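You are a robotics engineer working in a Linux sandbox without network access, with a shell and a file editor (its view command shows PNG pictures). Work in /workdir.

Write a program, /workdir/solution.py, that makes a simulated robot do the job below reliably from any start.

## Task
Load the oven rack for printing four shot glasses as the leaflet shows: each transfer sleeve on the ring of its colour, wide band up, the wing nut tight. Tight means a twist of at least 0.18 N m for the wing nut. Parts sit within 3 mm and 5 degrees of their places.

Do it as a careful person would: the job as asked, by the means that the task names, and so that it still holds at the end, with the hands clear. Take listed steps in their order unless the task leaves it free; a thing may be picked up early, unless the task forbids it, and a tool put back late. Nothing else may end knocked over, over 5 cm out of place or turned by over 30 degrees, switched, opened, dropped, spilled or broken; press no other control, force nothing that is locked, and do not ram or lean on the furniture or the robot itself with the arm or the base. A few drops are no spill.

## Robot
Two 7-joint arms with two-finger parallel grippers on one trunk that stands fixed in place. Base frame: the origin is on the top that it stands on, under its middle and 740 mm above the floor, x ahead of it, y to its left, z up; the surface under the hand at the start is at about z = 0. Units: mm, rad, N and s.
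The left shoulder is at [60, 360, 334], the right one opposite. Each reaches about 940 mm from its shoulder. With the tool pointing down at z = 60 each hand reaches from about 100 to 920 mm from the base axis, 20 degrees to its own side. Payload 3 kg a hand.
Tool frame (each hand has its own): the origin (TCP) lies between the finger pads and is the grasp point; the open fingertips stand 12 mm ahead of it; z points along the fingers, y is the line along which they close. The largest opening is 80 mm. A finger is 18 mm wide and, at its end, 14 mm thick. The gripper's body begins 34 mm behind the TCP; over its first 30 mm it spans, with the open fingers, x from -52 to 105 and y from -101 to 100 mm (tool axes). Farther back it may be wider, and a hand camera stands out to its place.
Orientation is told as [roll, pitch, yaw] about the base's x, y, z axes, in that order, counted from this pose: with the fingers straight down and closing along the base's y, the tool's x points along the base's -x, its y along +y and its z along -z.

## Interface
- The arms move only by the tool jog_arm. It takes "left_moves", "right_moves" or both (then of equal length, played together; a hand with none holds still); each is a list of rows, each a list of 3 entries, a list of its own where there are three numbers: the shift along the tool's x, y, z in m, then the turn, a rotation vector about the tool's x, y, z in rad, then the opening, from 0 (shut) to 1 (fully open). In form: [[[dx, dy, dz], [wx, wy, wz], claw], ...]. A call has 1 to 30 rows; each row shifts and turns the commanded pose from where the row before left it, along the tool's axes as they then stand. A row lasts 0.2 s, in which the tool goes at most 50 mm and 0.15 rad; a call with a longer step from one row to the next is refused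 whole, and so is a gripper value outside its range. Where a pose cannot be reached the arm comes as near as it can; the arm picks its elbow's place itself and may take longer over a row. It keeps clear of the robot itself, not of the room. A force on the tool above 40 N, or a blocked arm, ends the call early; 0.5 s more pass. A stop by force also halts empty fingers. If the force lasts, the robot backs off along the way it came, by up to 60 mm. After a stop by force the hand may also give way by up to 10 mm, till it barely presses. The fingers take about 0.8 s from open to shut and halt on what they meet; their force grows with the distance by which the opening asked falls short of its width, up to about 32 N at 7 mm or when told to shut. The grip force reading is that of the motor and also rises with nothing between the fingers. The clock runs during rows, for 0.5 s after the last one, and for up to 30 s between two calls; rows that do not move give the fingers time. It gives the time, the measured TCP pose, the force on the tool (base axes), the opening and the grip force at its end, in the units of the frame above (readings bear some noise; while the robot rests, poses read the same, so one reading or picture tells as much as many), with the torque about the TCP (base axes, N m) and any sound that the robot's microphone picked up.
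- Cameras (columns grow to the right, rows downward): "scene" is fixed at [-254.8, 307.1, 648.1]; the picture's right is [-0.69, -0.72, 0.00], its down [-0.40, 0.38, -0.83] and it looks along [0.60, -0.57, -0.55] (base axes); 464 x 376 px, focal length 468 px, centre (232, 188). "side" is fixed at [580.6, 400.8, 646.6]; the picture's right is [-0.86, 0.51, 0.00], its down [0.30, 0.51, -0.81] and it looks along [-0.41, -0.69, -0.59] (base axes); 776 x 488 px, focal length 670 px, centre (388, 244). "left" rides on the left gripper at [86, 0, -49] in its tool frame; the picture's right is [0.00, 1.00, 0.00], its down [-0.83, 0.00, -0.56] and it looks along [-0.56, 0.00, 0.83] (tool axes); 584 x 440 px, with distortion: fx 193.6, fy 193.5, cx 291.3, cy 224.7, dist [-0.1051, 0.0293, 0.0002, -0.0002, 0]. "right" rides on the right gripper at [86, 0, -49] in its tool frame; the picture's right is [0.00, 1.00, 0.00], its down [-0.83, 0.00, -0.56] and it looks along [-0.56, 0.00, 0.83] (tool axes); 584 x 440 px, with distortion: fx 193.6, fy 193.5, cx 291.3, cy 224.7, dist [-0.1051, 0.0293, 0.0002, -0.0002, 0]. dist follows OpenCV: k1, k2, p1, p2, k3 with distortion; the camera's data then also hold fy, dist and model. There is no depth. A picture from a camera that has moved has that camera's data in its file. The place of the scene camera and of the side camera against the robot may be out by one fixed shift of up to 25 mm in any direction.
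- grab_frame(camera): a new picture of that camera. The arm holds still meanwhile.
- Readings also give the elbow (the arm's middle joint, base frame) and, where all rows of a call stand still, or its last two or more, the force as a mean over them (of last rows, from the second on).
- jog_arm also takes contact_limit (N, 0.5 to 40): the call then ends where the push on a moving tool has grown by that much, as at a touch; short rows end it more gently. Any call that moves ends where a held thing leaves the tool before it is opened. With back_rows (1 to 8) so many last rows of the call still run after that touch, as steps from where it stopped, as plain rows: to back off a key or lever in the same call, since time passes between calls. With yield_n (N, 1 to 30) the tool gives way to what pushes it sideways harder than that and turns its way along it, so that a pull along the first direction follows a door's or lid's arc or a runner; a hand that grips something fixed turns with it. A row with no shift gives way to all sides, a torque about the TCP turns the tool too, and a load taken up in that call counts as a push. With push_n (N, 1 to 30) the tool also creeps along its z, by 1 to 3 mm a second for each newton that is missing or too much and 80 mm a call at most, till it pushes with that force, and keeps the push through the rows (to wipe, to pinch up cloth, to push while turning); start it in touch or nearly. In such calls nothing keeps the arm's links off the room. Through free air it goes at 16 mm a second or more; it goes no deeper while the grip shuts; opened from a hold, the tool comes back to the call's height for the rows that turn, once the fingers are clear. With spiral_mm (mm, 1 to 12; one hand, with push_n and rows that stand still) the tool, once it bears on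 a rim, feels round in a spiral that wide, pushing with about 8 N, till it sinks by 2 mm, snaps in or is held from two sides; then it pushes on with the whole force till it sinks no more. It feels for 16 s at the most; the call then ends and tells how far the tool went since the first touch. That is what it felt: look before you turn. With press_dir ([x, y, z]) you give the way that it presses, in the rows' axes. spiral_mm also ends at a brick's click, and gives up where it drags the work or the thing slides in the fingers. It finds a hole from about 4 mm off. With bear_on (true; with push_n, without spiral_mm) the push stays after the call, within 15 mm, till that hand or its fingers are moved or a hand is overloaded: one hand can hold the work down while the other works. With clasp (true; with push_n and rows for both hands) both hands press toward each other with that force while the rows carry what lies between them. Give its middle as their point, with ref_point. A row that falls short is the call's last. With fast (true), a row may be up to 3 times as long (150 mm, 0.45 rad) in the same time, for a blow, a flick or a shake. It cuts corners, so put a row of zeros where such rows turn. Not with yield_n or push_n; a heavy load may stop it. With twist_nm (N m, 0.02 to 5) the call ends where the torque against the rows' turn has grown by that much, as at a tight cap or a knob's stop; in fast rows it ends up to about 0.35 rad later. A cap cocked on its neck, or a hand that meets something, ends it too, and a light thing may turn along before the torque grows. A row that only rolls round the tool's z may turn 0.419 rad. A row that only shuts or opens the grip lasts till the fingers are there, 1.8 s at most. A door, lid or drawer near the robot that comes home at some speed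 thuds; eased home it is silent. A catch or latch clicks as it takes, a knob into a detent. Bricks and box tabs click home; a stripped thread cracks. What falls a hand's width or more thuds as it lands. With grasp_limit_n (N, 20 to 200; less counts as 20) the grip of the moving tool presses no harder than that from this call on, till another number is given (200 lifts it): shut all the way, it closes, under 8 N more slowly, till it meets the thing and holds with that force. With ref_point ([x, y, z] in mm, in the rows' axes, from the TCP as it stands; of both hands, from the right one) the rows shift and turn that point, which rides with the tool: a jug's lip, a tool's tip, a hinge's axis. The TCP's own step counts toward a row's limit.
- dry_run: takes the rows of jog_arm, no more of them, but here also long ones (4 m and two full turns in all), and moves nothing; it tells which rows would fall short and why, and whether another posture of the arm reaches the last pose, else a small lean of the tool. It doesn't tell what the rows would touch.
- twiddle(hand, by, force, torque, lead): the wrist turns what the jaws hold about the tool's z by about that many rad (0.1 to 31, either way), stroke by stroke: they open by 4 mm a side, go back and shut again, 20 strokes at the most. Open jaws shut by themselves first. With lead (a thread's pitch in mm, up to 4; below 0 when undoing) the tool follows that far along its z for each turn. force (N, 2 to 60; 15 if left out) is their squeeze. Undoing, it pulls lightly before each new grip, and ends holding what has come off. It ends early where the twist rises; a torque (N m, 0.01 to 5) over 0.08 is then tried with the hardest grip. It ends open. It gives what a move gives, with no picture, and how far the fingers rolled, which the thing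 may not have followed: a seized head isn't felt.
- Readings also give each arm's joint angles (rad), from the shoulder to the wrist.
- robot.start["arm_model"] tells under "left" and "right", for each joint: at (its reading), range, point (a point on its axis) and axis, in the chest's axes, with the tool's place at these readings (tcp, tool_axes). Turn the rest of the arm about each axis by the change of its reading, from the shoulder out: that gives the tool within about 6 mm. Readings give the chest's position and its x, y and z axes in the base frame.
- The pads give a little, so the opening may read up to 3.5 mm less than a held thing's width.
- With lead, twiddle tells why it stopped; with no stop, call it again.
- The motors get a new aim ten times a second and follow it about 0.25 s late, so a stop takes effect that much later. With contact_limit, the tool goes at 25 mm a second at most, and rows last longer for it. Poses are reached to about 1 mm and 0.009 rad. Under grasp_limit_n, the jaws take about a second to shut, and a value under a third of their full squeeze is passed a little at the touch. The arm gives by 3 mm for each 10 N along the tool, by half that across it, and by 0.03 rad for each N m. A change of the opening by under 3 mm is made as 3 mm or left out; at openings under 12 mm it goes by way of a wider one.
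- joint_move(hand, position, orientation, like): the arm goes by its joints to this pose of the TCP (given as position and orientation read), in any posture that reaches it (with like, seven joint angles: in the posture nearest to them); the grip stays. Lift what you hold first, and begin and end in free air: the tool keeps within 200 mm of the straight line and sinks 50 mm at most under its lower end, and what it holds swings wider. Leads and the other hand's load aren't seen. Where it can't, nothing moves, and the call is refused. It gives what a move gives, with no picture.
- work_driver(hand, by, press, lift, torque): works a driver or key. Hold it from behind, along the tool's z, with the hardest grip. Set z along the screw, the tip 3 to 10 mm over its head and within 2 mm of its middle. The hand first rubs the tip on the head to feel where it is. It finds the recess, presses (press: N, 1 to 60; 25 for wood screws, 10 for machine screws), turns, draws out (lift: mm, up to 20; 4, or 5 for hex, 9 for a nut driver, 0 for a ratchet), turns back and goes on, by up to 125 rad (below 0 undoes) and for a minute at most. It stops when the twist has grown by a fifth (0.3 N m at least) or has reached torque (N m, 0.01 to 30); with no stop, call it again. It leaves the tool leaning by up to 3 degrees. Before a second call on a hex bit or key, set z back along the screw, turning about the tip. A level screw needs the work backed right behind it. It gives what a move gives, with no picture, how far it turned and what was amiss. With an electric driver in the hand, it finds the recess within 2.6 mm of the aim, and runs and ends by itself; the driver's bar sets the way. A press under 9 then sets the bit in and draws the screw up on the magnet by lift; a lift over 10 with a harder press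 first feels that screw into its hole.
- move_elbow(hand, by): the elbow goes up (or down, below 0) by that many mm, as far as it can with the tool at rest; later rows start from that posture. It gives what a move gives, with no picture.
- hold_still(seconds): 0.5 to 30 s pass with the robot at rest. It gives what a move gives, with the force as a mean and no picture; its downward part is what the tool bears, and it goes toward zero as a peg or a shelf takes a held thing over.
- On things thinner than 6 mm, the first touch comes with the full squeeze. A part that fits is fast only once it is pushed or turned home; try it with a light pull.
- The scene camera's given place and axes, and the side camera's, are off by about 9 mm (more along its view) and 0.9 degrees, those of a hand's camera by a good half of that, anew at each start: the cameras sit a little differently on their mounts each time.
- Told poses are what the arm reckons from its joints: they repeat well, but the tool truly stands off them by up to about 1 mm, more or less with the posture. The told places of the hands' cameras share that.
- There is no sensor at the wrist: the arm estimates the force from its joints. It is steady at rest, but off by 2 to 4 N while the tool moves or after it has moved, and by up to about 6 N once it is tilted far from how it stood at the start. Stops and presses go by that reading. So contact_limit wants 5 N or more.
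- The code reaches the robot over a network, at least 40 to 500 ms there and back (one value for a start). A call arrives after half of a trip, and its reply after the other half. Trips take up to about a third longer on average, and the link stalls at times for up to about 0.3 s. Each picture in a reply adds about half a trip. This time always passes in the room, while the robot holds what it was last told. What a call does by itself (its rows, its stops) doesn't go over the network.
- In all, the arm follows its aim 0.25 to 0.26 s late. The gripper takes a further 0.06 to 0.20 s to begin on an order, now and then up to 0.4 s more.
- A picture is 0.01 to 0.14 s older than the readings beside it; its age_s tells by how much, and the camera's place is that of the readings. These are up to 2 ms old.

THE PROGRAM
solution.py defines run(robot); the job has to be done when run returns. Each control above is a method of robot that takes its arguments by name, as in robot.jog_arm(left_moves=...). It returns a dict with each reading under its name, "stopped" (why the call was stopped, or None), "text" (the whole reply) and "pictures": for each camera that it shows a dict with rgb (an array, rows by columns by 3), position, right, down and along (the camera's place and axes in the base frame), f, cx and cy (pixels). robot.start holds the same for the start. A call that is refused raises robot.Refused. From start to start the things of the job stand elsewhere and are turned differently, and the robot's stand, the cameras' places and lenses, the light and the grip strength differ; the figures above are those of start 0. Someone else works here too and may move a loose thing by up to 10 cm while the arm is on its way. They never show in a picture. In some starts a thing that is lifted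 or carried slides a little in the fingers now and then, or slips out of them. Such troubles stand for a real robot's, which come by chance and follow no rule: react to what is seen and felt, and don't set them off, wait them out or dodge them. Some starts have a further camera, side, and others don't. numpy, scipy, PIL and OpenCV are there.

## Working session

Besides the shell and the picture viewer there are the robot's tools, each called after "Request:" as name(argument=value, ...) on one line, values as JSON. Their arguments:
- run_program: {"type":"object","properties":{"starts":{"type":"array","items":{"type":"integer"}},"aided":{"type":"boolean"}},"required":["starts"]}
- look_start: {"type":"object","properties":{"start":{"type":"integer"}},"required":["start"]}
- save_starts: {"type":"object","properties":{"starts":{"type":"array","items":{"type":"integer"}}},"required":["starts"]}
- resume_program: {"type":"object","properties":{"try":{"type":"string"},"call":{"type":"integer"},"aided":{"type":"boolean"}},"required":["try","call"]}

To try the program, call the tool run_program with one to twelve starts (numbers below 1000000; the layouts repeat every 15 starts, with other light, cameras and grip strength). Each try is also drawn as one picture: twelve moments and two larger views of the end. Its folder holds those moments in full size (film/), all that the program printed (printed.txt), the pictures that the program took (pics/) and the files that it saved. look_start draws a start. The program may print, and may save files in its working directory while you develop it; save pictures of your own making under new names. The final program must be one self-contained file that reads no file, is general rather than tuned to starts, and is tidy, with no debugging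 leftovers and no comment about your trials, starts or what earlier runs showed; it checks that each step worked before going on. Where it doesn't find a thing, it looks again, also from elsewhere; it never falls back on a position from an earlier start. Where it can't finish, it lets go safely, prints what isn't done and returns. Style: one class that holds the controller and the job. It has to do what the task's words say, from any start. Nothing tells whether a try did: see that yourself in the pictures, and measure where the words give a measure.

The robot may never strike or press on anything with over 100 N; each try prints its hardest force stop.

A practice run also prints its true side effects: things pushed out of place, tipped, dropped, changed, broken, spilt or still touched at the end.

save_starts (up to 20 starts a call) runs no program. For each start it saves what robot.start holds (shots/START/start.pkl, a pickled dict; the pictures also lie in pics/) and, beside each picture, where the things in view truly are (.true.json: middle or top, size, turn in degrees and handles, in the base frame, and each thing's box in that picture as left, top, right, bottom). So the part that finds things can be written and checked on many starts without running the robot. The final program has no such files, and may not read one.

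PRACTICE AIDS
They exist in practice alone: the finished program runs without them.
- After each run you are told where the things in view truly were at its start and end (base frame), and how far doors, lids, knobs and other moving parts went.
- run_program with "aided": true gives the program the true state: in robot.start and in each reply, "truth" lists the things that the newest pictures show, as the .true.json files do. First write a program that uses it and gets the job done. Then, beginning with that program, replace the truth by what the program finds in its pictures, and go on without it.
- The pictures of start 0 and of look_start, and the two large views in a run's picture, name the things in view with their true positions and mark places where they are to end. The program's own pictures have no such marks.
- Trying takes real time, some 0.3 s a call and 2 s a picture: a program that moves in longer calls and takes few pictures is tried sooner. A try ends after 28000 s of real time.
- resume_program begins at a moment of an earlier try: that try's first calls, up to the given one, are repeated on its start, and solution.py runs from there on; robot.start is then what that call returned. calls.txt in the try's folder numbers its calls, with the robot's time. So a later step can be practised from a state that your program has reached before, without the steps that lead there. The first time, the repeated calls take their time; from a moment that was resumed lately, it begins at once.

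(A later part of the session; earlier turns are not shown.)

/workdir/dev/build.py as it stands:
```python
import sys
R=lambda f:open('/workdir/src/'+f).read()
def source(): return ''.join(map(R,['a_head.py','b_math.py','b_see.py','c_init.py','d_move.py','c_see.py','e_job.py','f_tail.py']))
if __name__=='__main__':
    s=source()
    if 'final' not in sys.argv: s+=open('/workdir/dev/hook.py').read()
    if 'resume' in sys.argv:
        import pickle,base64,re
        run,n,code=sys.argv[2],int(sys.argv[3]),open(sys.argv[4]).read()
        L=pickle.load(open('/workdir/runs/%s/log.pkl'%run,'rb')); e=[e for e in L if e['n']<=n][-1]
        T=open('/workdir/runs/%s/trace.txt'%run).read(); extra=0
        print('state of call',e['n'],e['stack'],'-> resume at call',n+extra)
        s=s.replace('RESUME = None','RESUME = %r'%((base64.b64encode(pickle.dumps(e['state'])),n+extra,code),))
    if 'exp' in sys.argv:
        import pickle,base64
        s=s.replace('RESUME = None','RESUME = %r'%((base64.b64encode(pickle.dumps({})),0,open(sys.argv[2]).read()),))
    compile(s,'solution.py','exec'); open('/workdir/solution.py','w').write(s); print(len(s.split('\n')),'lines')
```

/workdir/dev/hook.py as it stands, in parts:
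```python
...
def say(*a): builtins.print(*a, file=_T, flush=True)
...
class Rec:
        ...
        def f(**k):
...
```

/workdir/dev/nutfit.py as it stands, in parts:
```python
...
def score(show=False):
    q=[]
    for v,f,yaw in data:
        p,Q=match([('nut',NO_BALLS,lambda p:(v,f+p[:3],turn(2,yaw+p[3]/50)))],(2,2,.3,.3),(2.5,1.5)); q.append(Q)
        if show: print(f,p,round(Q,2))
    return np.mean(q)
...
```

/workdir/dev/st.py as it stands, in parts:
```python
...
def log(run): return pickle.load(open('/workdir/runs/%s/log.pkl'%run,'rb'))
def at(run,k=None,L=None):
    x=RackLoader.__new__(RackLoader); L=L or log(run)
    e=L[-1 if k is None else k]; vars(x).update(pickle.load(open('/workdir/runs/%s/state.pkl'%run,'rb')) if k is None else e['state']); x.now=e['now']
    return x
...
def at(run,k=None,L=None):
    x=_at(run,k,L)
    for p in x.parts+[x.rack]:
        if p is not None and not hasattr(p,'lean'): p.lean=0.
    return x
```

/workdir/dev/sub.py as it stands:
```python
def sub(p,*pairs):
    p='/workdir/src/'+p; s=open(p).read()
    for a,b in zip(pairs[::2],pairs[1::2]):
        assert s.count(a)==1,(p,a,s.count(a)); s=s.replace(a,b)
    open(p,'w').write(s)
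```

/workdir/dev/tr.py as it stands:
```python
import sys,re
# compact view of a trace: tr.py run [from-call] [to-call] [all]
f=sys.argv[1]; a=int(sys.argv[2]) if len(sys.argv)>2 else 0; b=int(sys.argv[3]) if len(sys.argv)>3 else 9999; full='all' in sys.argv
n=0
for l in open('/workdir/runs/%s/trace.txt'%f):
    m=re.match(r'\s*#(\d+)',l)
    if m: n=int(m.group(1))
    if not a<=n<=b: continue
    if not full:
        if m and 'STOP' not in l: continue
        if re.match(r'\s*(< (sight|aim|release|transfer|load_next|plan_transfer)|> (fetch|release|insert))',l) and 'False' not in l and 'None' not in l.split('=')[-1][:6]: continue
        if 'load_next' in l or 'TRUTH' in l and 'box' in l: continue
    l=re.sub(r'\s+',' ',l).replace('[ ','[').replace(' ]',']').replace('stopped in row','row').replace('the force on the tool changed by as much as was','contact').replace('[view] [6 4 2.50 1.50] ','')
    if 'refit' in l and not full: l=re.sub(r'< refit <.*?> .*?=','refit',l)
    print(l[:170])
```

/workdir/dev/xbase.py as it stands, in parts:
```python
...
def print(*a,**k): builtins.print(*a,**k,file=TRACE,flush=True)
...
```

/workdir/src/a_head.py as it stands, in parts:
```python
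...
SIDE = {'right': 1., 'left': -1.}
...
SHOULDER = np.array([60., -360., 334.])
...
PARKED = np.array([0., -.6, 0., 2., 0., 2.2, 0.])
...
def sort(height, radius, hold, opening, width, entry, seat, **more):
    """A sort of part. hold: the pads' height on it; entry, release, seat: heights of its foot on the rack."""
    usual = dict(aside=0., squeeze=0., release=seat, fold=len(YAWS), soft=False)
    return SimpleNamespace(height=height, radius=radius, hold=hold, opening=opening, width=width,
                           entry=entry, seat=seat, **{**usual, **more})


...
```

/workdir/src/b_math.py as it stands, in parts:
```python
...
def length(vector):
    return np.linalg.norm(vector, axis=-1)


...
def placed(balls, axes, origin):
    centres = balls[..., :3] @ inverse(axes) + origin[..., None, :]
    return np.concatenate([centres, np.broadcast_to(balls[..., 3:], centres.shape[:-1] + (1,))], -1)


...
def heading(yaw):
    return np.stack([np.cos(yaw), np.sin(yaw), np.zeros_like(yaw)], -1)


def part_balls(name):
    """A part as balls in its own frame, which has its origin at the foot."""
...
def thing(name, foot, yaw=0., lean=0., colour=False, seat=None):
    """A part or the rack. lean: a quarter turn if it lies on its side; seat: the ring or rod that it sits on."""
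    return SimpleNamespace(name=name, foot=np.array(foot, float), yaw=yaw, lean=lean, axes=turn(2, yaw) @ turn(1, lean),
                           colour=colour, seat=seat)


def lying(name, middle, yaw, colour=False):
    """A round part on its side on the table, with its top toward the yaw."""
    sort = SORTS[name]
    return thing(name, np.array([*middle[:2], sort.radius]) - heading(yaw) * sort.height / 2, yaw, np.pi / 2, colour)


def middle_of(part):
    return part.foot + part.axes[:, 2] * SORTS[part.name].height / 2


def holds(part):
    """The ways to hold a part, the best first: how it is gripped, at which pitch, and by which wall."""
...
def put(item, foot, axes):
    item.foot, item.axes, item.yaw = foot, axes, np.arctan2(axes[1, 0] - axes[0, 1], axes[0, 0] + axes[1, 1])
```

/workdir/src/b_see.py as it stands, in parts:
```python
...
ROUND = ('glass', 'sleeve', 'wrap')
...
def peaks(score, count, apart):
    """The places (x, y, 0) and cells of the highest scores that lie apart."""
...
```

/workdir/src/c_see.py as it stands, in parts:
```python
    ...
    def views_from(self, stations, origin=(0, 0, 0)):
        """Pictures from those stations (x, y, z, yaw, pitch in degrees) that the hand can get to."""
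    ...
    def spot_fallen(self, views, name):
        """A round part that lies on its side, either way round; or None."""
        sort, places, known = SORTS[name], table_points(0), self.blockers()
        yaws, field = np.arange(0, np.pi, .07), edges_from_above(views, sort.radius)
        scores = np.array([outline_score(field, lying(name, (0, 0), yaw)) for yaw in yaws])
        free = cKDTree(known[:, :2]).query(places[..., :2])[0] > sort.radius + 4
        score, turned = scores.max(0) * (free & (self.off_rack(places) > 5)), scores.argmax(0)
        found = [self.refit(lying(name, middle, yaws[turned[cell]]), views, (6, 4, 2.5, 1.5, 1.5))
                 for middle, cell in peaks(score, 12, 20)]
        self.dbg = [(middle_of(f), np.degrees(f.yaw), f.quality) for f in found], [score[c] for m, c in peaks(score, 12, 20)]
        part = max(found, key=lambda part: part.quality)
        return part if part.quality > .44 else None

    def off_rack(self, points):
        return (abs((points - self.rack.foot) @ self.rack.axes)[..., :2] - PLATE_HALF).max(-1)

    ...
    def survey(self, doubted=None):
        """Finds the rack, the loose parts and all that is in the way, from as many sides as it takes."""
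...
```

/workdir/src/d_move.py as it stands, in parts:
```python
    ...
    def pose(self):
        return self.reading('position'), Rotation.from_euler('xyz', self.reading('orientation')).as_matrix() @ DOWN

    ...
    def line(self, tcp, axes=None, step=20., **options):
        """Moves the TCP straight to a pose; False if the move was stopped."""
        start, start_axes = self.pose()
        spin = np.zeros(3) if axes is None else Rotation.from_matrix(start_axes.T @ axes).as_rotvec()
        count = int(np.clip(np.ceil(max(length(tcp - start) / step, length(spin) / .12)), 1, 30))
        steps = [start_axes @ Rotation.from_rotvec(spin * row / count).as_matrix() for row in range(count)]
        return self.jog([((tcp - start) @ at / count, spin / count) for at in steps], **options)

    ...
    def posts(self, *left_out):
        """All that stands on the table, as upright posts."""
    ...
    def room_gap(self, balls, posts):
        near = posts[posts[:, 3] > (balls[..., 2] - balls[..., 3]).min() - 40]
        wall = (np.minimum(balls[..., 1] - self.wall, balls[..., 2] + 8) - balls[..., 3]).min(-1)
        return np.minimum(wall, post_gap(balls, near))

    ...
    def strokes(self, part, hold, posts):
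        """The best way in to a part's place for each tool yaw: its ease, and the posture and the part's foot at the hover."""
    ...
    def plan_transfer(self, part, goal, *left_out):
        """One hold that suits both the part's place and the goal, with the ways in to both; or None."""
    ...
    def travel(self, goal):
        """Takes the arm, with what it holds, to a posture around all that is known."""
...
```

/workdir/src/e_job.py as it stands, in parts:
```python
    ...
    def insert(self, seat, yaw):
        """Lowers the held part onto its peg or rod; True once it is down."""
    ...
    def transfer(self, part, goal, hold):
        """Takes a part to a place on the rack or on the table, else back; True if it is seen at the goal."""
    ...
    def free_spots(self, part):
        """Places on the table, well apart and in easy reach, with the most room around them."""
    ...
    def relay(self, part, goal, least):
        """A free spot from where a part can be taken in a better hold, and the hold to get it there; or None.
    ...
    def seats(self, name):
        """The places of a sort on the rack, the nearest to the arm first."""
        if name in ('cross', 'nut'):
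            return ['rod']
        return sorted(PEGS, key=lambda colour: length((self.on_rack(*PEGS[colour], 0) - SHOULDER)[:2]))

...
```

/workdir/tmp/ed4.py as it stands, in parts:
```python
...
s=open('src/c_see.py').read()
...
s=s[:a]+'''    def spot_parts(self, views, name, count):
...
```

View /workdir/tmp/o.png

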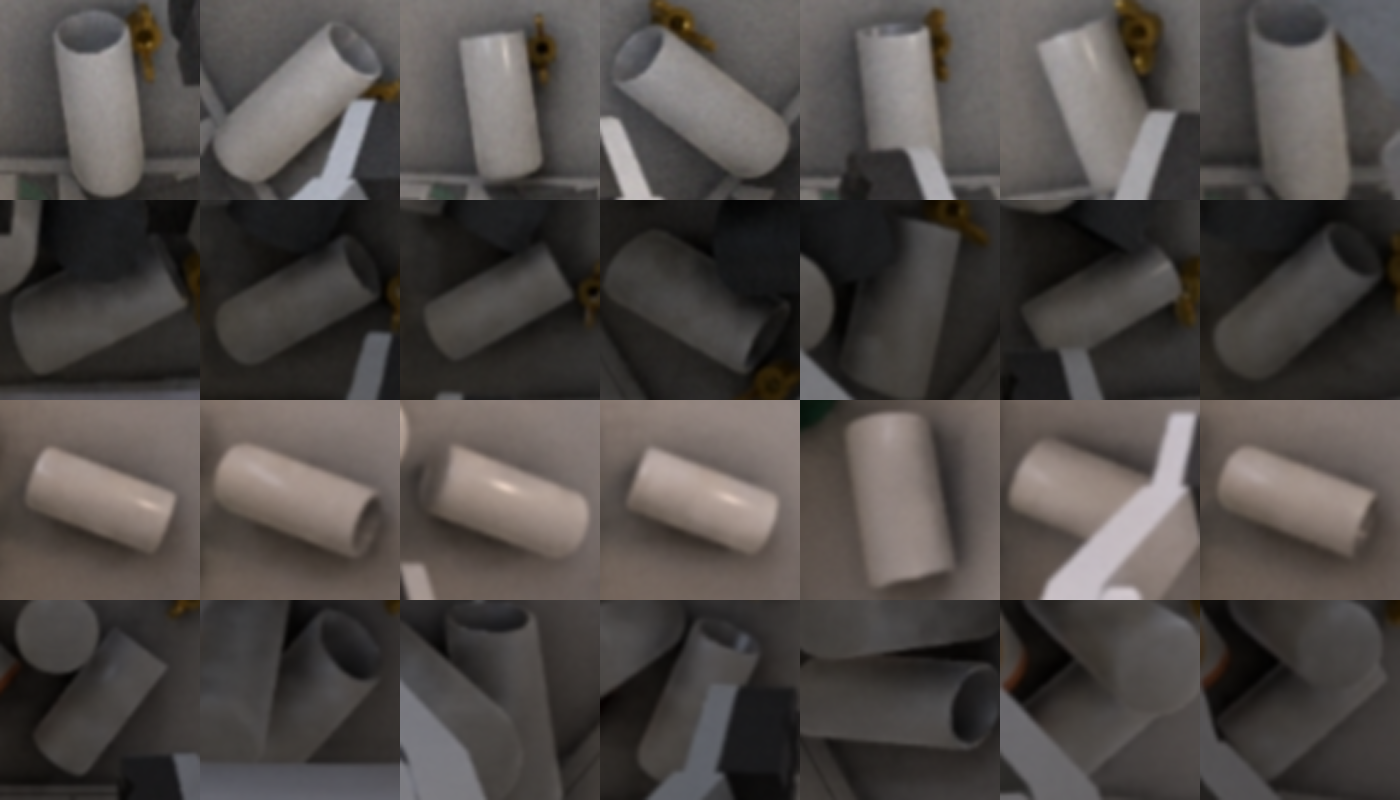

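```bash
cd /workdir; cat dev/sub.py; cp -r src src_029; cat > tmp/ed5.py <<'E'
import sys; sys.path.insert(0,'/workdir/dev')
from sub import sub
sub('b_math.py',
"np.arctan2(axes[1, 0] - axes[0, 1], axes[0, 0] + axes[1, 1])","np.arctan2(-axes[0, 1], axes[1, 1])",
'''def middle_of(part):''','''def end_for_end(part):
    """A round part in the same place, the other way round."""
    return thing(part.name, 2 * middle_of(part) - part.foot, part.yaw + np.pi, np.pi - part.lean, part.colour)


def middle_of(part):''')
sub('c_see.py',
'''        self.dbg = [(middle_of(f), np.degrees(f.yaw), f.quality) for f in found], [score[c] for m, c in peaks(score, 12, 20)]
''','')
E
python tmp/ed5.py; cat > tmp/exp_flip.py <<'E'
for hand in SIDE:
    x.hand = hand
    x.line(np.array([*x.pose()[0][:2], max(x.pose()[0][2], 380)]))
x.travel(PARKED); x.hand = 'right'; x.survey()
def around(part):
    m = middle_of(part) * (1, 1, 0)
    say('AROUND', part.name, part.foot, part.yaw, part.lean)
    if abs(part.lean - np.pi / 2) < .1:
        x.views_from([(*(d * heading(part.yaw + a))[:2], z, 0, 34) for a in (0, np.pi) for d, z in ((150, 230), (190, 330))], m)
    else:
        x.views_from([(0, 0, 240, 0, 34), (-70, 0, 240, 0, 34), (60, 60, 300, 0, 34)], m)
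    say('DONE')
for name in ('glass', 'sleeve', 'wrap'):
    part = max((p for p in x.parts if p.name == name), key=lambda p: -length(p.foot[:2] - (330, -400)))
    around(part)
    x.parts = [p for p in x.parts if p is not part]
    goal = x.goal(name, x.seats(name)[-1])
    plan = None
    for k in (0, 1, -1, 2, -2, 3, -3, 4):
        flipped = end_for_end(thing(name, part.foot, np.arctan2(*(part.foot - SHOULDER)[1::-1]) + k * np.pi / 4, 0., part.colour))
        if any(max(w.ease for w in x.strokes(flipped, h, x.posts())) > .2 for h in holds(flipped)):
            plan = x.relay(flipped, goal, 0.)
            if plan: break
    say('PLAN', k, plan and plan[0].foot)
    if not plan:
        x.parts.append(part); continue
    part = flipped; x.parts.append(part)
    ok = x.transfer(part, *plan)
    around(part)
    if not ok: break
    plan = x.relay(part, goal, 0.)
    if not plan: continue
    ok = x.transfer(part, *plan)
    around(part)
    if not ok: break
E
python dev/build.py exp tmp/exp_flip.py
```

```text
def sub(p,*pairs):
    p='/workdir/src/'+p; s=open(p).read()
    for a,b in zip(pairs[::2],pairs[1::2]):
        assert s.count(a)==1,(p,a,s.count(a)); s=s.replace(a,b)
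    open(p,'w').write(s)
1418 lines
```

```bash
cd /workdir; cat > tmp/t11.py <<'E'
exec(open('/workdir/dev/st.py').read())
for run in sys.argv[1:]:
  L=log(run); ks=[k for k,e in enumerate(L) if 'survey' in e['stack'] and e['n']<34]; x=at(run,ks[-1]+1,L)
  for name in ('glass', 'sleeve', 'wrap'):
    t=time.time()
    part = max((p for p in x.parts if p.name == name), key=lambda p: -length(p.foot[:2] - (330, -400)))
    x.parts = [p for p in x.parts if p is not part]
    goal = x.goal(name, x.seats(name)[-1])
    plan = None
    for k in (0, 1, -1, 2, -2, 3, -3, 4):
        flipped = end_for_end(thing(name, part.foot, np.arctan2(*(part.foot - SHOULDER)[1::-1]) + k * np.pi / 4, 0., part.colour))
        e=[max(w.ease for w in x.strokes(flipped, h, x.posts())) for h in holds(flipped)]
        if max(e)>.2:
            plan = x.relay(flipped, goal, 0.)
            if plan: break
    print(run,name,part.foot,k,np.round(e,1),plan and (plan[0].foot,plan[0].lean,np.degrees(plan[1].pitch),plan[1].sort.hold,plan[1].ease),'%.0fs'%(time.time()-t),flush=True)
    if plan:
        p2=x.relay(plan[0],goal,0.); print('    ',p2 and (p2[0].foot,p2[0].lean,np.degrees(p2[1].pitch),p2[1].sort.hold,p2[1].ease),'%.0fs'%(time.time()-t),flush=True)
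    x.parts.append(part)
E
timeout 550 python tmp/t11.py 027_start17 > tmp/a.txt 2>&1 & timeout 550 python tmp/t11.py 027_start21 > tmp/b.txt 2>&1; wait; cat tmp/a.txt tmp/b.txt
```

```text
027_start17 glass [ 369.51 -405.25   -0.  ] 4 [-1. -1. -1. -1. -1. -1. -1. -1. -1. -1. -1. -1. -1.] None 0s
027_start17 sleeve [ 302.5  -422.75   -0.  ] 4 [-1. -1. -1. -1. -1. -1. -1. -1. -1. -1. -1. -1. -1.] None 0s
027_start17 wrap [ 312.23 -138.35   -0.  ] 4 [-1. -1. -1. -1. -1. -1. -1. -1. -1. -1. -1. -1. -1.] None 1s
027_start21 glass [ 402.19 -404.86   -0.  ] -1 [-1.  -1.  -1.  -1.  -1.  -1.  -1.  -1.  -1.  -1.  -1.   1.  -2.2] (array([ 367.72, -348.93,   19.  ]), 1.5707963267948966, np.float64(124.0), 16.0, np.float64(0.37241914539911214)) 8s
     (array([ 385., -430.,    0.]), 0.0, np.float64(68.0), 64.0, np.float64(0.542360307243244)) 9s
027_start21 sleeve [ 259.97 -609.44    0.  ] 4 [-1. -1. -1. -1. -1. -1. -1. -1. -1. -1. -1. -1. -1.] None 0s
027_start21 wrap [ 265.07 -239.1    -0.  ] 4 [-1. -1. -1. -1. -1. -1. -1. -1. -1. -1. -1. -1. -1.] None 1s
```

```bash
cd /workdir; cat > tmp/t11.py <<'E'
exec(open('/workdir/dev/st.py').read())
for run in sys.argv[1:]:
  L=log(run); ks=[k for k,e in enumerate(L) if 'survey' in e['stack'] and e['n']<34]; x=at(run,ks[-1]+1,L)
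  for name in ('glass', 'sleeve', 'wrap'):
    t=time.time()
    part0 = max((p for p in x.parts if p.name == name), key=lambda p: -length(p.foot[:2] - (330, -400)))
    x.parts = [p for p in x.parts if p is not part0]
    goal = x.goal(name, x.seats(name)[-1])
    plan = None
    spots=x.free_spots(part0); print(len(spots),[s[:2].round().tolist() for s in spots[:6]])
    for spot in spots[:4]:
      part=thing(name,spot)
      for k in (0, 1, -1, 2, -2, 3, -3, 4):
        flipped = end_for_end(thing(name, part.foot, np.arctan2(*(part.foot - SHOULDER)[1::-1]) + k * np.pi / 4, 0., part.colour))
        e=[max(w.ease for w in x.strokes(flipped, h, x.posts())) for h in holds(flipped)]
        if max(e)>.2:
            plan = x.relay(flipped, goal, 0.)
            if plan: break
      if plan: break
    print(run,name,part.foot,k,np.round(e,1),plan and (plan[0].foot,plan[0].lean,np.degrees(plan[1].pitch),plan[1].sort.hold,plan[1].ease),'%.0fs'%(time.time()-t),flush=True)
    if plan:
        p2=x.relay(plan[0],goal,0.); print('    ',p2 and (p2[0].foot,p2[0].lean,np.degrees(p2[1].pitch),p2[1].sort.hold,p2[1].ease),'%.0fs'%(time.time()-t),flush=True)
    x.parts.append(part0)
E
timeout 550 python tmp/t11.py 027_start17 027_start19 027_start15 > tmp/a.txt 2>&1 & timeout 550 python tmp/t11.py 027_start21 027_start23 027_start20 > tmp/b.txt 2>&1; wait; cat tmp/a.txt tmp/b.txt | sed 's/np.float64//g' | cut -c1-220
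```

```text
12 [[400.0, -250.0], [400.0, -205.0], [505.0, -535.0], [460.0, -250.0], [400.0, -415.0], [445.0, -205.0]]
027_start17 glass [ 460. -250.    0.] 4 [-1. -1. -1. -1. -1. -1. -1. -1. -1. -1. -1. -1. -1.] None 10s
12 [[505.0, -535.0], [385.0, -220.0], [310.0, -55.0], [430.0, -205.0], [430.0, -250.0], [475.0, -250.0]]
027_start17 sleeve [ 430. -205.    0.] 4 [-1. -1. -1. -1. -1. -1. -1. -1. -1. -1. -1. -1. -1.] None 9s
12 [[370.0, -235.0], [325.0, -130.0], [325.0, -70.0], [415.0, -220.0], [475.0, -250.0], [460.0, -205.0]]
027_start17 wrap [ 325. -130.    0.] 2 [-1.  -1.  -1.  -1.  -1.  -1.  -1.  -1.  -1.  -1.  -1.   0.2  0. ] (array([ 355.25, -140.44,   26.  ]), 1.5707963267948966, (124.0), 12.8, (0.2267757102017824)) 14s
     (array([ 370., -235.,    0.]), 0.0, (68.0), 51.2, (0.11108421025050806)) 17s
12 [[205.0, -550.0], [400.0, -445.0], [430.0, -415.0], [235.0, -580.0], [340.0, -190.0], [415.0, -370.0]]
027_start19 glass [ 235. -580.    0.] 4 [-1. -1. -1. -1. -1. -1. -1. -1. -1. -1. -1. -1. -1.] None 8s
12 [[190.0, -550.0], [235.0, -580.0], [340.0, -190.0], [280.0, -625.0], [355.0, -535.0], [430.0, -265.0]]
027_start19 sleeve [ 280. -625.    0.] 4 [-1. -1. -1. -1. -1. -1. -1. -1. -1. -1. -1. -1. -1.] None 15s
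12 [[175.0, -550.0], [295.0, -235.0], [340.0, -235.0], [340.0, -190.0], [265.0, -625.0], [265.0, -265.0]]
027_start19 wrap [ 340. -190.    0.] 4 [-1. -1. -1. -1. -1. -1. -1. -1. -1. -1. -1. -1. -1.] None 2s
12 [[385.0, -310.0], [190.0, -70.0], [370.0, -100.0], [220.0, -535.0], [445.0, -445.0], [430.0, -280.0]]
027_start15 glass [ 385. -310.    0.] -2 [-1.  -1.  -1.  -1.  -1.  -1.  -1.  -1.  -1.  -1.  -1.  -1.6  0.3] (array([ 359.97, -278.8 ,   19.  ]), 1.5707963267948966, (-105.00000000000001), 16.0, (0.0836825671782167)) 5s
     (array([ 385., -310.,    0.]), 0.0, (78.0), 64.0, (0.0927708517045453)) 6s
12 [[400.0, -490.0], [430.0, -445.0], [430.0, -295.0], [220.0, -535.0], [475.0, -265.0], [475.0, -430.0]]
027_start15 sleeve [ 220. -535.    0.] 4 [-1. -1. -1. -1. -1. -1. -1. -1. -1. -1. -1. -1. -1.] None 6s
12 [[490.0, -295.0], [490.0, -205.0], [490.0, -250.0], [475.0, -430.0], [220.0, -535.0], [415.0, -190.0]]
027_start15 wrap [ 475. -430.    0.] 4 [-1. -1. -1. -1. -1. -1. -1. -1. -1. -1. -1. -1. -1.] None 24s
12 [[385.0, -430.0], [385.0, -385.0], [445.0, -400.0], [460.0, -520.0], [460.0, -475.0], [370.0, -340.0]]
027_start21 glass [ 385. -430.    0.] -2 [-1.  -1.  -1.  -1.  -1.  -1.  -1.  -1.  -1.  -1.  -0.5 -1.   0.8] (array([ 402.28, -421.07,   19.  ]), 1.5707963267948966, (-105.00000000000001), 16.0, (0.7332184809486901)) 6s
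     (array([ 385., -430.,    0.]), 0.0, (68.0), 64.0, (0.5032824164598324)) 7s
12 [[400.0, -565.0], [400.0, -295.0], [205.0, -610.0], [250.0, -625.0], [460.0, -475.0], [370.0, -340.0]]
027_start21 sleeve [ 250. -625.    0.] 4 [-1. -1. -1. -1. -1. -1. -1. -1. -1. -1. -1. -1. -1.] None 8s
11 [[190.0, -625.0], [400.0, -565.0], [400.0, -295.0], [370.0, -325.0], [460.0, -520.0], [295.0, -250.0]]
027_start21 wrap [ 370. -325.    0.] 4 [-1. -1. -1. -1. -1. -1. -1. -1. -1. -1. -1. -1. -1.] None 2s
12 [[175.0, -595.0], [175.0, -640.0], [220.0, -640.0], [340.0, -160.0], [370.0, -445.0], [430.0, -640.0]]
027_start23 glass [ 340. -160.    0.] 4 [-1. -1. -1. -1. -1. -1. -1. -1. -1. -1. -1. -1. -1.] None 2s
12 [[160.0, -595.0], [160.0, -640.0], [340.0, -550.0], [205.0, -640.0], [340.0, -160.0], [430.0, -610.0]]
027_start23 sleeve [ 205. -640.    0.] 4 [-1. -1. -1. -1. -1. -1. -1. -1. -1. -1. -1. -1. -1.] None 1s
12 [[175.0, -625.0], [475.0, -310.0], [325.0, -220.0], [445.0, -625.0], [430.0, -580.0], [400.0, -625.0]]
027_start23 wrap [ 445. -625.    0.] 4 [-1. -1. -1. -1. -1. -1. -1. -1. -1. -1. -1. -1. -1.] None 11s
12 [[475.0, -475.0], [385.0, -460.0], [385.0, -400.0], [460.0, -430.0], [385.0, -355.0], [445.0, -280.0]]
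027_start20 glass [ 475. -475.    0.] -1 [-1.  -1.  -1.  -1.  -1.  -1.  -1.  -1.  -1.  -1.  -1.   0.1  0.2] (array([ 400.62, -436.82,   19.  ]), 1.5707963267948966, (-105.00000000000001), 16.0, (0.24954165953060115)) 11s
     (array([ 475., -475.,    0.]), 0.0, (-56.0), 64.0, (0.37628053978344844)) 13s
12 [[475.0, -475.0], [295.0, -610.0], [385.0, -310.0], [385.0, -385.0], [460.0, -415.0], [250.0, -640.0]]
027_start20 sleeve [ 385. -385.    0.] 4 [-1. -1. -1. -1. -1. -1. -1. -1. -1. -1. -1. -1. -1.] None 9s
12 [[475.0, -475.0], [460.0, -415.0], [400.0, -310.0], [430.0, -280.0], [445.0, -640.0], [415.0, -385.0]]
027_start20 wrap [ 460. -415.    0.] -1 [-1.  -1.  -1.  -1.  -1.  -1.  -1.  -1.  -1.  -1.  -1.2  0.2  0.4] (array([ 388.2 , -339.75,   26.  ]), 1.5707963267948966, (124.0), 12.8, (0.04316929927086434)) 11s
     (array([ 460., -415.,    0.]), 0.0, (68.0), 51.2, (0.7891034770620383)) 14s
```

```bash
cd /workdir; cat > tmp/t12.py <<'E'
exec(open('/workdir/dev/st.py').read())
rng=np.random.default_rng(int(sys.argv[1]))
for run in sys.argv[2:]:
  L=log(run)
  ks=[k for k in range(1,len(L)) if L[k]['stack'][-1:]==['sight'] and 'fetch' in L[k]['stack'] and 'fetch' not in L[k-1]['stack']]
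  for k in ks[:12][rng.integers(2)::2]:
    x=at(run,k,L); x.held=None; tcp=x.pose()[0]
    part0=min((p for p in x.parts if not p.seat),key=lambda p:length((p.foot-tcp)[:2])); name=part0.name
    if name not in ROUND: continue
    x.parts=[p for p in x.parts if p is not part0]
    for _ in range(200):
        yaw=rng.uniform(0,6.28); part=lying(name,part0.foot+heading(yaw)*45+rng.normal(0,12,3),yaw,part0.colour)
        if x.room_gap(placed(part_balls(name),part.axes,part.foot),x.posts())>0 and x.off_rack(middle_of(part))>25: break
    else: print('no room'); continue
    x.parts.append(part); t=time.time()
    taken=[p.seat for p in x.parts if p.name==name]; seats=[s for s in x.seats(name) if s not in taken and part.colour in (False,s)]
    picks=[max(w.ease for w in x.strokes(part,h,x.posts(part))) for h in holds(part)]
    direct=[x.plan_transfer(part,x.goal(name,s)) for s in seats]
    plan=x.relay(part,x.goal(name,seats[0]),0.) if max(picks)>0 else None
    print(run[-2:],name,middle_of(part)[:2].round(),'%4d'%np.degrees(yaw),''.join('%d'%min(9,e*10) if e>0 else '-' for e in picks),'direct',[(round(np.degrees(d.pitch)),round(d.ease,1)) if d else None for d in direct],'relay',plan and (round(plan[0].lean,1),round(np.degrees(plan[1].pitch)),round(plan[1].ease,1)),'%.0fs'%(time.time()-t),flush=True)
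E
timeout 570 python tmp/t12.py 1 027_start17 027_start19 027_start15 027_start22 > tmp/a.txt 2>&1 & timeout 570 python tmp/t12.py 2 027_start21 027_start23 027_start20 026_start13 > tmp/b.txt 2>&1; wait; cat tmp/a.txt tmp/b.txt | sed 's/np.float64//g' | cut -c1-220
```

```text
17 glass [ 416. -435.]  341 ------------- direct [None, None] relay None 0s
17 sleeve [ 256. -395.]  152 ------------- direct [None] relay None 0s
17 sleeve [ 471. -472.]    9 ---------390- direct [None] relay (1.6, -90, (0.1)) 13s
17 sleeve [ 222. -532.]  283 ------------- direct [None] relay None 0s
17 wrap [319. -82.]  100 ------------- direct [None, None, None] relay None 0s
19 glass [ 398. -468.]  260 -------101201 direct [None, None, None] relay None 22s
19 glass [ 160. -535.]  279 ------------- direct [None] relay None 0s
19 sleeve [ 119. -634.]  190 ------------- direct [None] relay None 0s
19 sleeve [ 406. -634.]  183 ------------- direct [None] relay None 0s
19 wrap [ 298. -186.]  294 ------------- direct [None, None, None, None] relay None 0s
19 wrap [ 166. -175.]  288 -----------9- direct [None, None] relay None 6s
15 glass [ 383. -339.]   77 9729-05-5---- direct [(-56, (1.0)), (68, (1.0)), (68, (1.0))] relay (0.0, 68, (0.9)) 2s
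15 glass [ 219. -395.]   54 ------------- direct [None] relay None 0s
15 sleeve [ 428. -537.]  212 ------------- direct [None] relay None 0s
15 sleeve [ 178. -539.]  297 ------------- direct [None] relay None 0s
22 glass [ 450. -323.]   94 2753516-7---- direct [(-50, (0.5)), (78, (0.7)), (-50, (0.5))] relay (0.0, -50, (0.5)) 5s
22 glass [ 162. -389.]  136 ------------- direct [None] relay None 0s
22 sleeve [ 400. -520.]  312 ------------- direct [None] relay None 0s
22 sleeve [ 128. -533.]  195 ------------- direct [None] relay None 0s
22 wrap [240. -43.]   92 -1--1-5-51131 direct [(80, (0.6)), (80, (0.6)), (80, (0.6))] relay (0.0, 78, (0.1)) 5s
22 wrap [  91. -247.]  251 ------------- direct [None] relay None 0s
21 glass [ 213. -569.]  262 ------------- direct [None] relay None 0s
21 sleeve [ 219. -608.]  183 ------------- direct [None] relay None 0s
21 sleeve [ 411. -596.]   37 -6-39-7-6---- direct [None] relay (0.0, -56, (0.4)) 3s
21 wrap [ 183. -189.]  213 ------------- direct [None, None, None] relay None 0s
21 wrap [ 133. -294.]  220 ------------- direct [None] relay None 0s
23 glass [ 449. -383.]  121 9997-2------- direct [None, (-50, (0.8)), (68, (0.8)), (-50, (0.9))] relay (0.0, -50, (0.6)) 3s
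23 glass [ 452. -444.]   13 -------594993 direct [None, None] relay (1.6, -75, (0.4)) 14s
23 sleeve [ 320. -554.]  300 ----0-2-----3 direct [None] relay (0.0, 80, (0.2)) 2s
23 sleeve [ 348. -591.]   65 9979949-9---- direct [(-50, (0.8))] relay (0.0, 68, (0.7)) 1s
23 sleeve [ 455. -526.]   35 --------92930 direct [None] relay (1.6, -75, (0.9)) 9s
23 wrap [ 341. -243.]    3 99-5-00-0---- direct [(68, (0.8)), (68, (1.0)), (68, (1.0))] relay (0.0, 68, (0.7)) 2s
20 glass [ 387. -584.]  285 ------------- direct [None, None, None, None] relay None 0s
20 glass [ 329. -518.]   30 -1--2-4-9---- direct [(78, (0.1)), (80, (0.3))] relay (0.0, 78, (0.2)) 4s
20 sleeve [ 404. -654.]  317 ------------- direct [None] relay None 0s
20 sleeve [ 229. -589.]  197 -------7-9-99 direct [None] relay None 8s
20 wrap [ 325. -188.]  326 ------------- direct [None, None, None, None] relay None 0s
20 wrap [ 130. -155.]  167 ------------- direct [None, None] relay None 0s
13 glass [ 483. -544.]  339 ------------- direct [None, None, None, None] relay None 0s
13 glass [ 219. -585.]  250 ------------- direct [None] relay None 0s
13 sleeve [ 468. -609.]   55 ------------- direct [None] relay None 0s
13 sleeve [  55. -514.]  255 ------------- direct [None] relay None 0s
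13 wrap [ 307. -198.]   93 ----3-0-9---- direct [None, (80, (0.1)), (80, (0.1))] relay (0.0, 88, (0.4)) 4s
```

```bash
cd /workdir; cat dev/slips.py; python dev/slips.py 02 | cut -c1-200 | tail -40; grep -n "TRUTH" runs/027_start16/trace.txt | head -8; 
```

```text
import sys,re,glob
for f in sorted(sum((glob.glob('/workdir/runs/%s*/trace.txt'%a) for a in sys.argv[1:]),[])):
    part=''; n=0; ctx=''; k=0
    for l in open(f):
        m=re.match(r'\s*#(\d+)',l)
        if m: n=int(m.group(1))
        m=re.match(r'\s*> (fetch|deliver|insert) ?(<\w+)?',l)
        if m: ctx=m.group(1); part=m.group(2) or part; k+=ctx=='fetch'
        if 'held thing left' in l or 'held t' in l: print(f.split('/')[3],n,part,k,ctx,'LEFT',re.sub(r'\s+',' ',l)[:60])
        m=re.search(r'measure_held view = \[(\S+) \[(.*?)\]',l)
        if m:
            v=list(map(float,m.group(2).split()))
            if abs(v[2])>3.5 or abs(v[4])>4: print(f.split('/')[3],n,part,k,ctx,'SLID',m.group(1),v)
021_start6 500 <nut 15 fetch LEFT  #500 jog_a r t584 [441.9, -344.2, 40.8] [0, 26, 152] F [1.7
026_start13 65 <glass 2 fetch LEFT  #65 jog_a r t105 [433.8, -433.5, 164.6] [0, 42, 97] F [1.9,
026_start13 373 <cross 14 fetch SLID 0.67 [-0.23, -0.07, -6.95, 0.02, -1.18, 4.99]
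026_start13 377 <cross 14 deliver LEFT  #377 joint r t546 [314.5, -412.7, 167.9] [0, 34, -38] F [1.
027_start16 70 <glass 2 fetch LEFT  #70 jog_a r t102 [435.9, -385.4, 180.1] [-1, 34, 89] F [0.3
027_start17 173 <sleeve 6 fetch SLID 0.71 [-0.44, 0.77, -17.51, -0.55, 0.13, -0.0]
027_start17 306 <wrap 12 fetch SLID 0.64 [-1.2, 2.11, -4.38, -2.48, 4.47, 0.0]
027_start17 355 <wrap 14 insert SLID 0.62 [-1.48, 1.08, -0.64, -0.11, 4.06, 0.0]
027_start20 96 <glass 3 insert SLID 0.56 [-0.05, 0.7, 0.15, 0.34, -4.04, 0.0]
027_start20 108 <glass 3 insert SLID 0.64 [-0.47, -0.06, 0.87, -0.21, 4.1, -0.0]
027_start21 314 <wrap 12 fetch SLID 0.50 [0.34, 0.95, 4.49, 0.76, 0.09, 0.0]
027_start21 317 <wrap 12 insert SLID 0.65 [0.01, 1.34, -4.43, -2.33, 0.37, -0.0]
54:        TRUTH oven rack [293.0, -394.0, 59.0] yaw -94.0 tilt 0 [0.0, 118.0]
69:        TRUTH label feeder [438.0, -65.0, 38.0] yaw -90.0 tilt 0 [0.0, 75.0]
78:        TRUTH white shot glass [457.0, -503.0, 147.0] yaw -60.0 tilt 0 [107.0, 187.0]
88:        TRUTH white shot glass [284.0, -323.0, 146.0] yaw 145.0 tilt 1 [106.0, 187.0]
94:        TRUTH white shot glass [252.0, -349.0, 88.0] yaw 146.0 tilt 0 [48.0, 128.0]
95:        TRUTH key ring box [220.0, -53.0, 13.0] yaw -92.0 tilt 0 [0.0, 26.0]
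101:        TRUTH white shot glass [253.0, -349.0, 86.0] yaw 145.0 tilt 1 [46.0, 126.0]
111:        TRUTH white shot glass [252.0, -348.0, 48.0] yaw 145.0 tilt 0 [8.0, 88.0]
```

```bash
cd /workdir; python dev/tr.py 027_start16 58 76 all | cut -c1-260; echo; python dev/tr.py 026_start13 60 68 all | cut -c1-260; echo; python dev/tr.py 026_start13 368 380 all | cut -c1-260;  echo; python dev/tr.py 021_start6 496 503 all | cut -c1-260
```

```text
 #58 jog_a r t89 [285.3, -320.9, 180.4] [0, 42, 41] F [-2.1, -1.0, -1.8] Tz -0.19 w 53.8 0.0 
 #59 pic [17] 
 TRUTH white shot glass [252.0, -348.0, 48.0] yaw 145.0 tilt 0 [8.0, 88.0] 
 < refit <glass [251.6 -349.2 8.] y-154 q0.72 @orange> [view] = <glass [250.67 -348.58 8.] y-154 q0.54 @orange> 
 < deliver = True (9s) 
 < transfer = True (15s) 
 < load_next glass [orange pink blue green] = True (15s) 
 < plan_transfer <glass [436.12 -428.19 -0.] y0 q0.72> <glass [245.25 -435.05 7.] y-4 @pink> = {pitch=0.59 side=0 ease=1.20 worth=1.20 pick={yaw=1.57 ease=1.32 hover=[436
 > transfer <glass [436.12 -428.19 -0.] y0 q0.72> <glass [245.25 -435.05 7.] y-4 @pink> {pitch=0.59 side=0 ease=1.20 worth=1.20 pick={yaw=1.57 ease=1.32 hover=[436.12 -38
 > fetch <glass [436.12 -428.19 -0.] y0 q0.72> {pitch=0.59 side=0 ease=1.20 worth=1.20 pick={yaw=1.57 ease=1.32 hover=[436.12 -388.19 105.]} place={yaw=5.29 ease=1.20 hov
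 #60 joint r t91 [453.3, -269.9, 160.0] [-8, 33, 87] F [0.4, 0.3, 0.4] Tz -0.13 w 53.8 0.0 q [-1.0, -0.1, 1.4, 2.6, -0.7, 0.8, -0.6] 
 #61 joint r t92 [436.0, -386.0, 179.0] [0, 34, 90] F [-0.4, 0.4, 0.0] Tz 0.04 w 53.8 0.0 q [-1.0, -0.4, 1.1, 2.8, -0.4, 0.7, -1.1] 
 #62 jog_a r t93 [436.2, -385.7, 179.1] [0, 34, 90] F [-0.3, 0.3, 0.1] Tz 0.03 w 53.8 0.2 
 #63 pic [18] 
 < refit <glass [436.12 -428.19 -0.] y0 q0.72> = <glass [436.13 -427.86 -0.] y0 q0.50> 
 < sight <glass [436.13 -427.86 -0.] y0 q0.72> = True 
 #64 jog_a r t95 [436.6, -425.3, 99.0] [0, 34, 90] F [0.3, 0.3, 1.4] Tz -0.05 w 53.8 0.1 
 #65 pic [19] 
 < refit <glass [436.13 -427.86 -0.] y0 q0.72> = <glass [434.72 -427.91 -0.] y0 q0.52> 
 < sight <glass [434.72 -427.91 -0.] y0 q0.72> = True 
 #66 jog_a r t96 [434.5, -424.4, 95.9] [0, 34, 90] F [-0.6, -0.6, 1.2] Tz 0.09 w 53.8 0.1 
 #67 jog_a r t98 [434.4, -425.6, 74.6] [0, 34, 90] F [0.7, -0.4, 1.8] Tz -0.07 w 53.8 0.0 {'contact_limit': 7} 
 #68 jog_a r t99 [434.4, -425.5, 74.5] [0, 34, 90] F [0.2, 0.0, 2.0] Tz -0.04 w 37.3 36.9 
 #69 jog_a r t100 [433.4, -424.9, 98.2] [0, 34, 90] F [1.0, -0.9, -0.3] Tz -0.24 w 37.3 37.4 
 #70 jog_a r t102 [435.9, -385.4, 180.1] [-1, 34, 89] F [0.3, 0.6, 0.1] Tz 0.0 w 19.1 0.0 STOP row 5 (right hand): the held thing left the tool; the commanded pose is now
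 < fetch = False (6s) 
 #71 jog_a r t103 [435.9, -385.4, 179.8] [-1, 34, 89] F [0.3, 0.6, 0.1] Tz -0.01 w 53.5 0.0 
 < transfer = False (6s) 
 < load_next glass [pink blue green] = False (6s) 
 > survey glass 
 #72 joint r t105 [410.9, -430.0, 393.9] [0, 5, 0] F [0.2, -1.3, -0.2] Tz -0.15 w 53.5 0.0 q [-0.8, -0.7, 0.5, 2.4, 0.3, 1.4, -0.4] 
 #73 pic [20] 
 TRUTH white shot glass [470.0, -369.0, 19.0] yaw -83.0 tilt 90 [-6.0, 44.0] 
 #74 joint r t107 [348.5, -339.2, 389.6] [0, 8, 0] F [0.4, -0.5, 0.0] Tz -0.07 w 53.5 0.0 q [-0.6, -0.9, 0.5, 2.6, 0.4, 1.6, -0.4] 
 #75 pic [21] 
 #76 joint r t108 [411.2, -249.4, 394.2] [0, 5, 0] F [0.6, -0.9, -0.8] Tz -0.04 w 53.5 0.0 q [-0.5, -0.7, 0.7, 2.4, 0.4, 1.4, -0.1] 

 #60 pic [18] 
 < refit <glass [439.47 -469.2 0.] y0 q0.68> = <glass [439.78 -469.72 0.] y0 q0.52> 
 < sight <glass [439.78 -469.72 0.] y0 q0.68> = True 
 #61 jog_a r t99 [438.4, -466.2, 95.3] [-1, 42, 97] F [-0.3, -1.9, 1.3] Tz -0.28 w 54.3 0.1 
 #62 jog_a r t101 [439.7, -466.8, 74.1] [1, 42, 97] F [0.8, -1.2, 1.3] Tz -0.06 w 54.3 0.0 {'contact_limit': 7} 
 #63 jog_a r t102 [439.7, -466.8, 74.0] [0, 42, 97] F [1.0, -1.3, 1.4] Tz -0.07 w 37.6 23.4 
 #64 jog_a r t104 [439.7, -466.5, 98.3] [0, 42, 98] F [0.4, -0.2, -2.4] Tz -0.44 w 37.6 23.1 
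 #65 jog_a r t105 [433.8, -433.5, 164.6] [0, 42, 97] F [1.9, -1.2, -1.0] Tz -0.33 w 0.0 16.7 STOP row 5 (right hand): the held thing left the tool; the commanded pose is 
 < fetch = False (7s) 
 #66 jog_a r t107 [434.1, -433.4, 164.8] [0, 42, 97] F [2.0, -1.0, -0.5] Tz -0.36 w 53.9 0.1 
 < transfer = False (7s) 
 < load_next glass [orange green blue] = False (8s) 
 > survey glass 
 #67 joint r t109 [411.2, -430.2, 393.5] [0, 5, 0] F [0.5, -1.6, -1.4] Tz -0.11 w 53.9 0.1 q [-0.8, -0.7, 0.5, 2.4, 0.3, 1.4, -0.4] 
 #68 pic [19] 
 TRUTH white shot glass [436.0, -449.0, 40.0] yaw -88.0 tilt 0 [0.0, 80.0] 

 #368 jog_a r t530 [418.0, -217.0, 42.7] [0, 34, -124] F [0.9, -0.6, 1.1] Tz 0.25 w 39.8 0.0 
 #369 jog_a r t532 [418.0, -217.4, 20.1] [0, 34, -124] F [1.7, -0.8, 0.4] Tz 0.18 w 39.8 0.0 {'contact_limit': 7} 
 #370 jog_a r t533 [418.0, -217.7, 20.1] [0, 34, -123] F [0.8, 0.3, 0.9] Tz 0.08 w 25.1 23.3 
 #371 jog_a r t535 [417.6, -217.8, 44.4] [0, 34, -124] F [0.9, 0.7, -3.3] Tz -0.1 w 24.6 22.9 
 #372 jog_a r t537 [418.5, -217.0, 170.3] [0, 34, -124] F [0.4, 0.0, -2.9] Tz -0.03 w 24.5 23.2 
 #373 pic [112] 
 TRUTH hold-down cross [420.0, -214.0, 152.0] yaw -88.0 tilt 1 [143.0, 161.0] 
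 < measure_held view = [0.67 [-0.23 -0.07 -6.95 0.02 -1.18 4.99]] 
 < fetch = True (7s) 
 > deliver <cross [419.45 -215.04 -0.] y41 q0.84> <cross [280.91 -386.12 88.54] y37 @rod> {yaw=5.63 ease=1.37 hover=[312.58 -410.55 148.]} 2.22 
 REFUSED joint_move [452.39607321276566, -77.0303030854067, 237.5692244739801] it found no way there; nothing moved 
 #374 joint r t540 [508.4, -152.2, 217.4] [48, 33, -55] F [0.6, -1.2, -2.7] Tz 0.13 w 24.5 23.1 q [-1.3, 0.4, 1.7, 2.5, 1.8, 0.3, -0.3] 
 #375 joint r t542 [452.5, -77.7, 237.2] [58, 13, 0] F [0.5, 0.6, -1.7] Tz 0.08 w 24.5 22.8 q [-1.3, 0.2, 1.7, 2.5, 1.2, 0.8, -0.5] 
 #376 joint r t544 [391.9, -339.0, 225.5] [54, 33, -8] F [1.1, 1.0, -1.2] Tz 0.18 w 24.5 23.1 q [-1.4, -0.2, 1.0, 2.6, 0.9, 1.6, -0.5] 
 #377 joint r t546 [314.5, -412.7, 167.9] [0, 34, -38] F [1.7, 1.7, 1.3] Tz 0.07 w 0.0 18.0 q [-1.6, -0.7, 1.3, 2.7, 0.7, 1.5, -0.3] STOP stopped (right hand): the held t
 < deliver = False (4s) 
 #378 jog_a r t547 [314.6, -412.6, 167.9] [0, 34, -38] F [1.7, 1.7, 1.3] Tz 0.08 w 40.0 0.0 
 < transfer = False (11s) 
 < load_next cross [rod] = False (12s) 
 > survey cross 
 #379 joint r t549 [411.0, -430.0, 394.0] [0, 5, 0] F [1.1, 0.9, -0.5] Tz -0.27 w 40.0 0.1 q [-1.3, -1.0, 0.8, 2.4, 0.6, 1.6, -0.8] 
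 #380 pic [113] 
 TRUTH hold-down cross [375.0, -433.0, 15.0] yaw 9.0 tilt 6 [0.0, 29.0] 
 TRUTH wing nut [438.0, -402.0, 11.0] yaw 64.0 tilt 0 [0.0, 22.0] 

 #496 pic [158] 
 < refit <nut [443.4 -344.7 -0.] y169 q0.60> = <nut [443.86 -345.15 -0.] y167 q0.61> 
 < sight <nut [443.86 -345.15 -0.] y167 q0.60> = True 
 #497 jog_a r t579 [441.9, -343.6, 37.6] [0, 26, 153] F [0.3, 0.1, 1.0] Tz 0.1 w 33.8 0.0 
 #498 jog_a r t581 [442.6, -344.9, 15.3] [0, 26, 152] F [0.9, 0.0, 1.1] Tz 0.12 w 33.8 0.1 {'contact_limit': 7} 
 #499 jog_a r t582 [442.6, -344.8, 15.3] [0, 26, 152] F [1.0, 0.0, 1.1] Tz 0.12 w 16.0 40.5 
 #500 jog_a r t584 [441.9, -344.2, 40.8] [0, 26, 152] F [1.7, -0.2, -0.1] Tz -0.18 w 0.0 31.0 STOP row 4 (right hand): the held thing left the tool; the commanded pose is
 #501 jog_a r t586 [440.5, -344.9, 169.9] [0, 26, 152] F [2.6, -0.7, -0.8] Tz -0.16 w 0.0 30.9 
 < fetch = False (10s) 
 #502 jog_a r t587 [440.6, -344.9, 169.6] [0, 26, 152] F [2.6, -0.7, -0.6] Tz -0.13 w 34.0 0.0 
 < transfer = False (10s) 
 < load_next nut [rod] = False (11s) 
 > survey 
 #503 joint r t589 [492.4, -403.1, 158.4] [19, 24, -128] F [3.2, 0.6, 1.0] Tz -0.07 w 34.0 0.0 q [-1.5, -0.3, 1.5, 2.7, 1.8, 0.4, 0.7] 
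```

```bash
cd /workdir; sed -i 's/    x.parts.append(part); t=time.time()/    x.parts=[p for p in x.parts if p.seat or length((p.foot-middle_of(part))[:2])>150]+[part]; t=time.time()/' tmp/t12.py
timeout 570 python tmp/t12.py 1 027_start17 027_start19 027_start15 027_start22 > tmp/a.txt 2>&1 & timeout 570 python tmp/t12.py 2 027_start21 027_start23 027_start20 026_start13 > tmp/b.txt 2>&1; wait; cat tmp/a.txt tmp/b.txt | sed 's/np.float64//g' | cut -c1-150
```

```text
17 glass [ 416. -435.]  341 --------9--5- direct [None, None] relay (1.6, -75, (1.4)) 7s
17 sleeve [ 256. -395.]  152 -----------9- direct [None] relay None 5s
17 sleeve [ 471. -472.]    9 ---------390- direct [None] relay (1.6, -90, (0.1)) 12s
17 sleeve [ 222. -532.]  283 ------------- direct [None] relay None 0s
17 wrap [319. -82.]  100 ----------23- direct [None, None, None] relay None 13s
19 glass [ 398. -468.]  260 -------101201 direct [None, None, None] relay (1.6, 105, (0.1)) 14s
19 glass [ 160. -535.]  279 ------------- direct [None] relay None 0s
19 sleeve [ 119. -634.]  190 ------------- direct [None] relay None 0s
19 sleeve [ 406. -634.]  183 ------------- direct [None] relay None 0s
19 wrap [ 298. -186.]  294 ------------- direct [None, None, None, None] relay None 0s
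19 wrap [ 166. -175.]  288 -----------9- direct [None, None] relay None 6s
15 glass [ 383. -339.]   77 9799-85-5---- direct [(-50, (0.6)), (68, (1.0)), (68, (1.0))] relay (0.0, 68, (1.0)) 1s
15 glass [ 219. -395.]   54 ------------- direct [None] relay None 0s
15 sleeve [ 428. -537.]  212 ------------- direct [None] relay None 0s
15 sleeve [ 178. -539.]  297 ------------- direct [None] relay None 0s
22 glass [ 450. -323.]   94 27535167728-- direct [(-50, (0.5)), (78, (0.7)), (78, (0.7))] relay (0.0, -50, (0.5)) 4s
22 glass [ 162. -389.]  136 ------------- direct [None] relay None 0s
22 sleeve [ 400. -520.]  312 -----------8- direct [None] relay (1.6, 124, (0.1)) 3s
22 sleeve [ 128. -533.]  195 ------------- direct [None] relay None 0s
22 wrap [240. -43.]   92 -1--1-9-92934 direct [(80, (1.0)), (80, (1.0)), (80, (1.0))] relay (0.0, 78, (0.1)) 7s
22 wrap [  91. -247.]  251 ------------- direct [None] relay None 0s
21 glass [ 213. -569.]  262 ------------- direct [None] relay None 0s
21 sleeve [ 219. -608.]  183 ------------- direct [None] relay None 0s
21 sleeve [ 411. -596.]   37 -6-39-7-6---- direct [None] relay (0.0, -56, (0.4)) 3s
21 wrap [ 183. -189.]  213 -------2-5-91 direct [None, None, None] relay (1.6, 105, (0.6)) 15s
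21 wrap [ 133. -294.]  220 ------------- direct [None] relay None 0s
23 glass [ 449. -383.]  121 99979992----- direct [None, (-50, (0.8)), (68, (1.2)), (68, (1.2))] relay (0.0, -50, (0.1)) 3s
23 glass [ 452. -444.]   13 -------594993 direct [None, None] relay (1.6, -75, (1.1)) 11s
23 sleeve [ 320. -554.]  300 -5--0-9-9---3 direct [None] relay (0.0, 78, (0.2)) 3s
23 sleeve [ 348. -591.]   65 9979949-9---- direct [(-50, (0.8))] relay (0.0, 68, (0.7)) 1s
23 sleeve [ 455. -526.]   35 --------92930 direct [None] relay (1.6, -75, (0.9)) 8s
23 wrap [ 341. -243.]    3 99-5-00-0---- direct [(68, (0.8)), (68, (1.0)), (68, (1.0))] relay (0.0, -56, (0.2)) 3s
20 glass [ 387. -584.]  285 -------2-2991 direct [None, None, None, None] relay (1.6, -90, (0.4)) 11s
20 glass [ 329. -518.]   30 0101204-9--1- direct [(78, (0.2)), (80, (0.3))] relay (0.0, 80, (0.4)) 7s
20 sleeve [ 404. -654.]  317 ------------- direct [None] relay None 0s
20 sleeve [ 229. -589.]  197 -------7-9-99 direct [None] relay None 7s
20 wrap [ 325. -188.]  326 ------------- direct [None, None, None, None] relay None 0s
20 wrap [ 130. -155.]  167 ------------- direct [None, None] relay None 0s
13 glass [ 483. -544.]  339 ---------3999 direct [None, None, None, None] relay None 10s
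13 glass [ 219. -585.]  250 -----------7- direct [None] relay None 4s
13 sleeve [ 468. -609.]   55 ------------- direct [None] relay None 0s
13 sleeve [  55. -514.]  255 ------------- direct [None] relay None 0s
13 wrap [ 307. -198.]   93 ----3-0-9---- direct [(88, (0.2)), (80, (0.1)), (80, (0.1))] relay (0.0, 88, (0.1)) 6s
```

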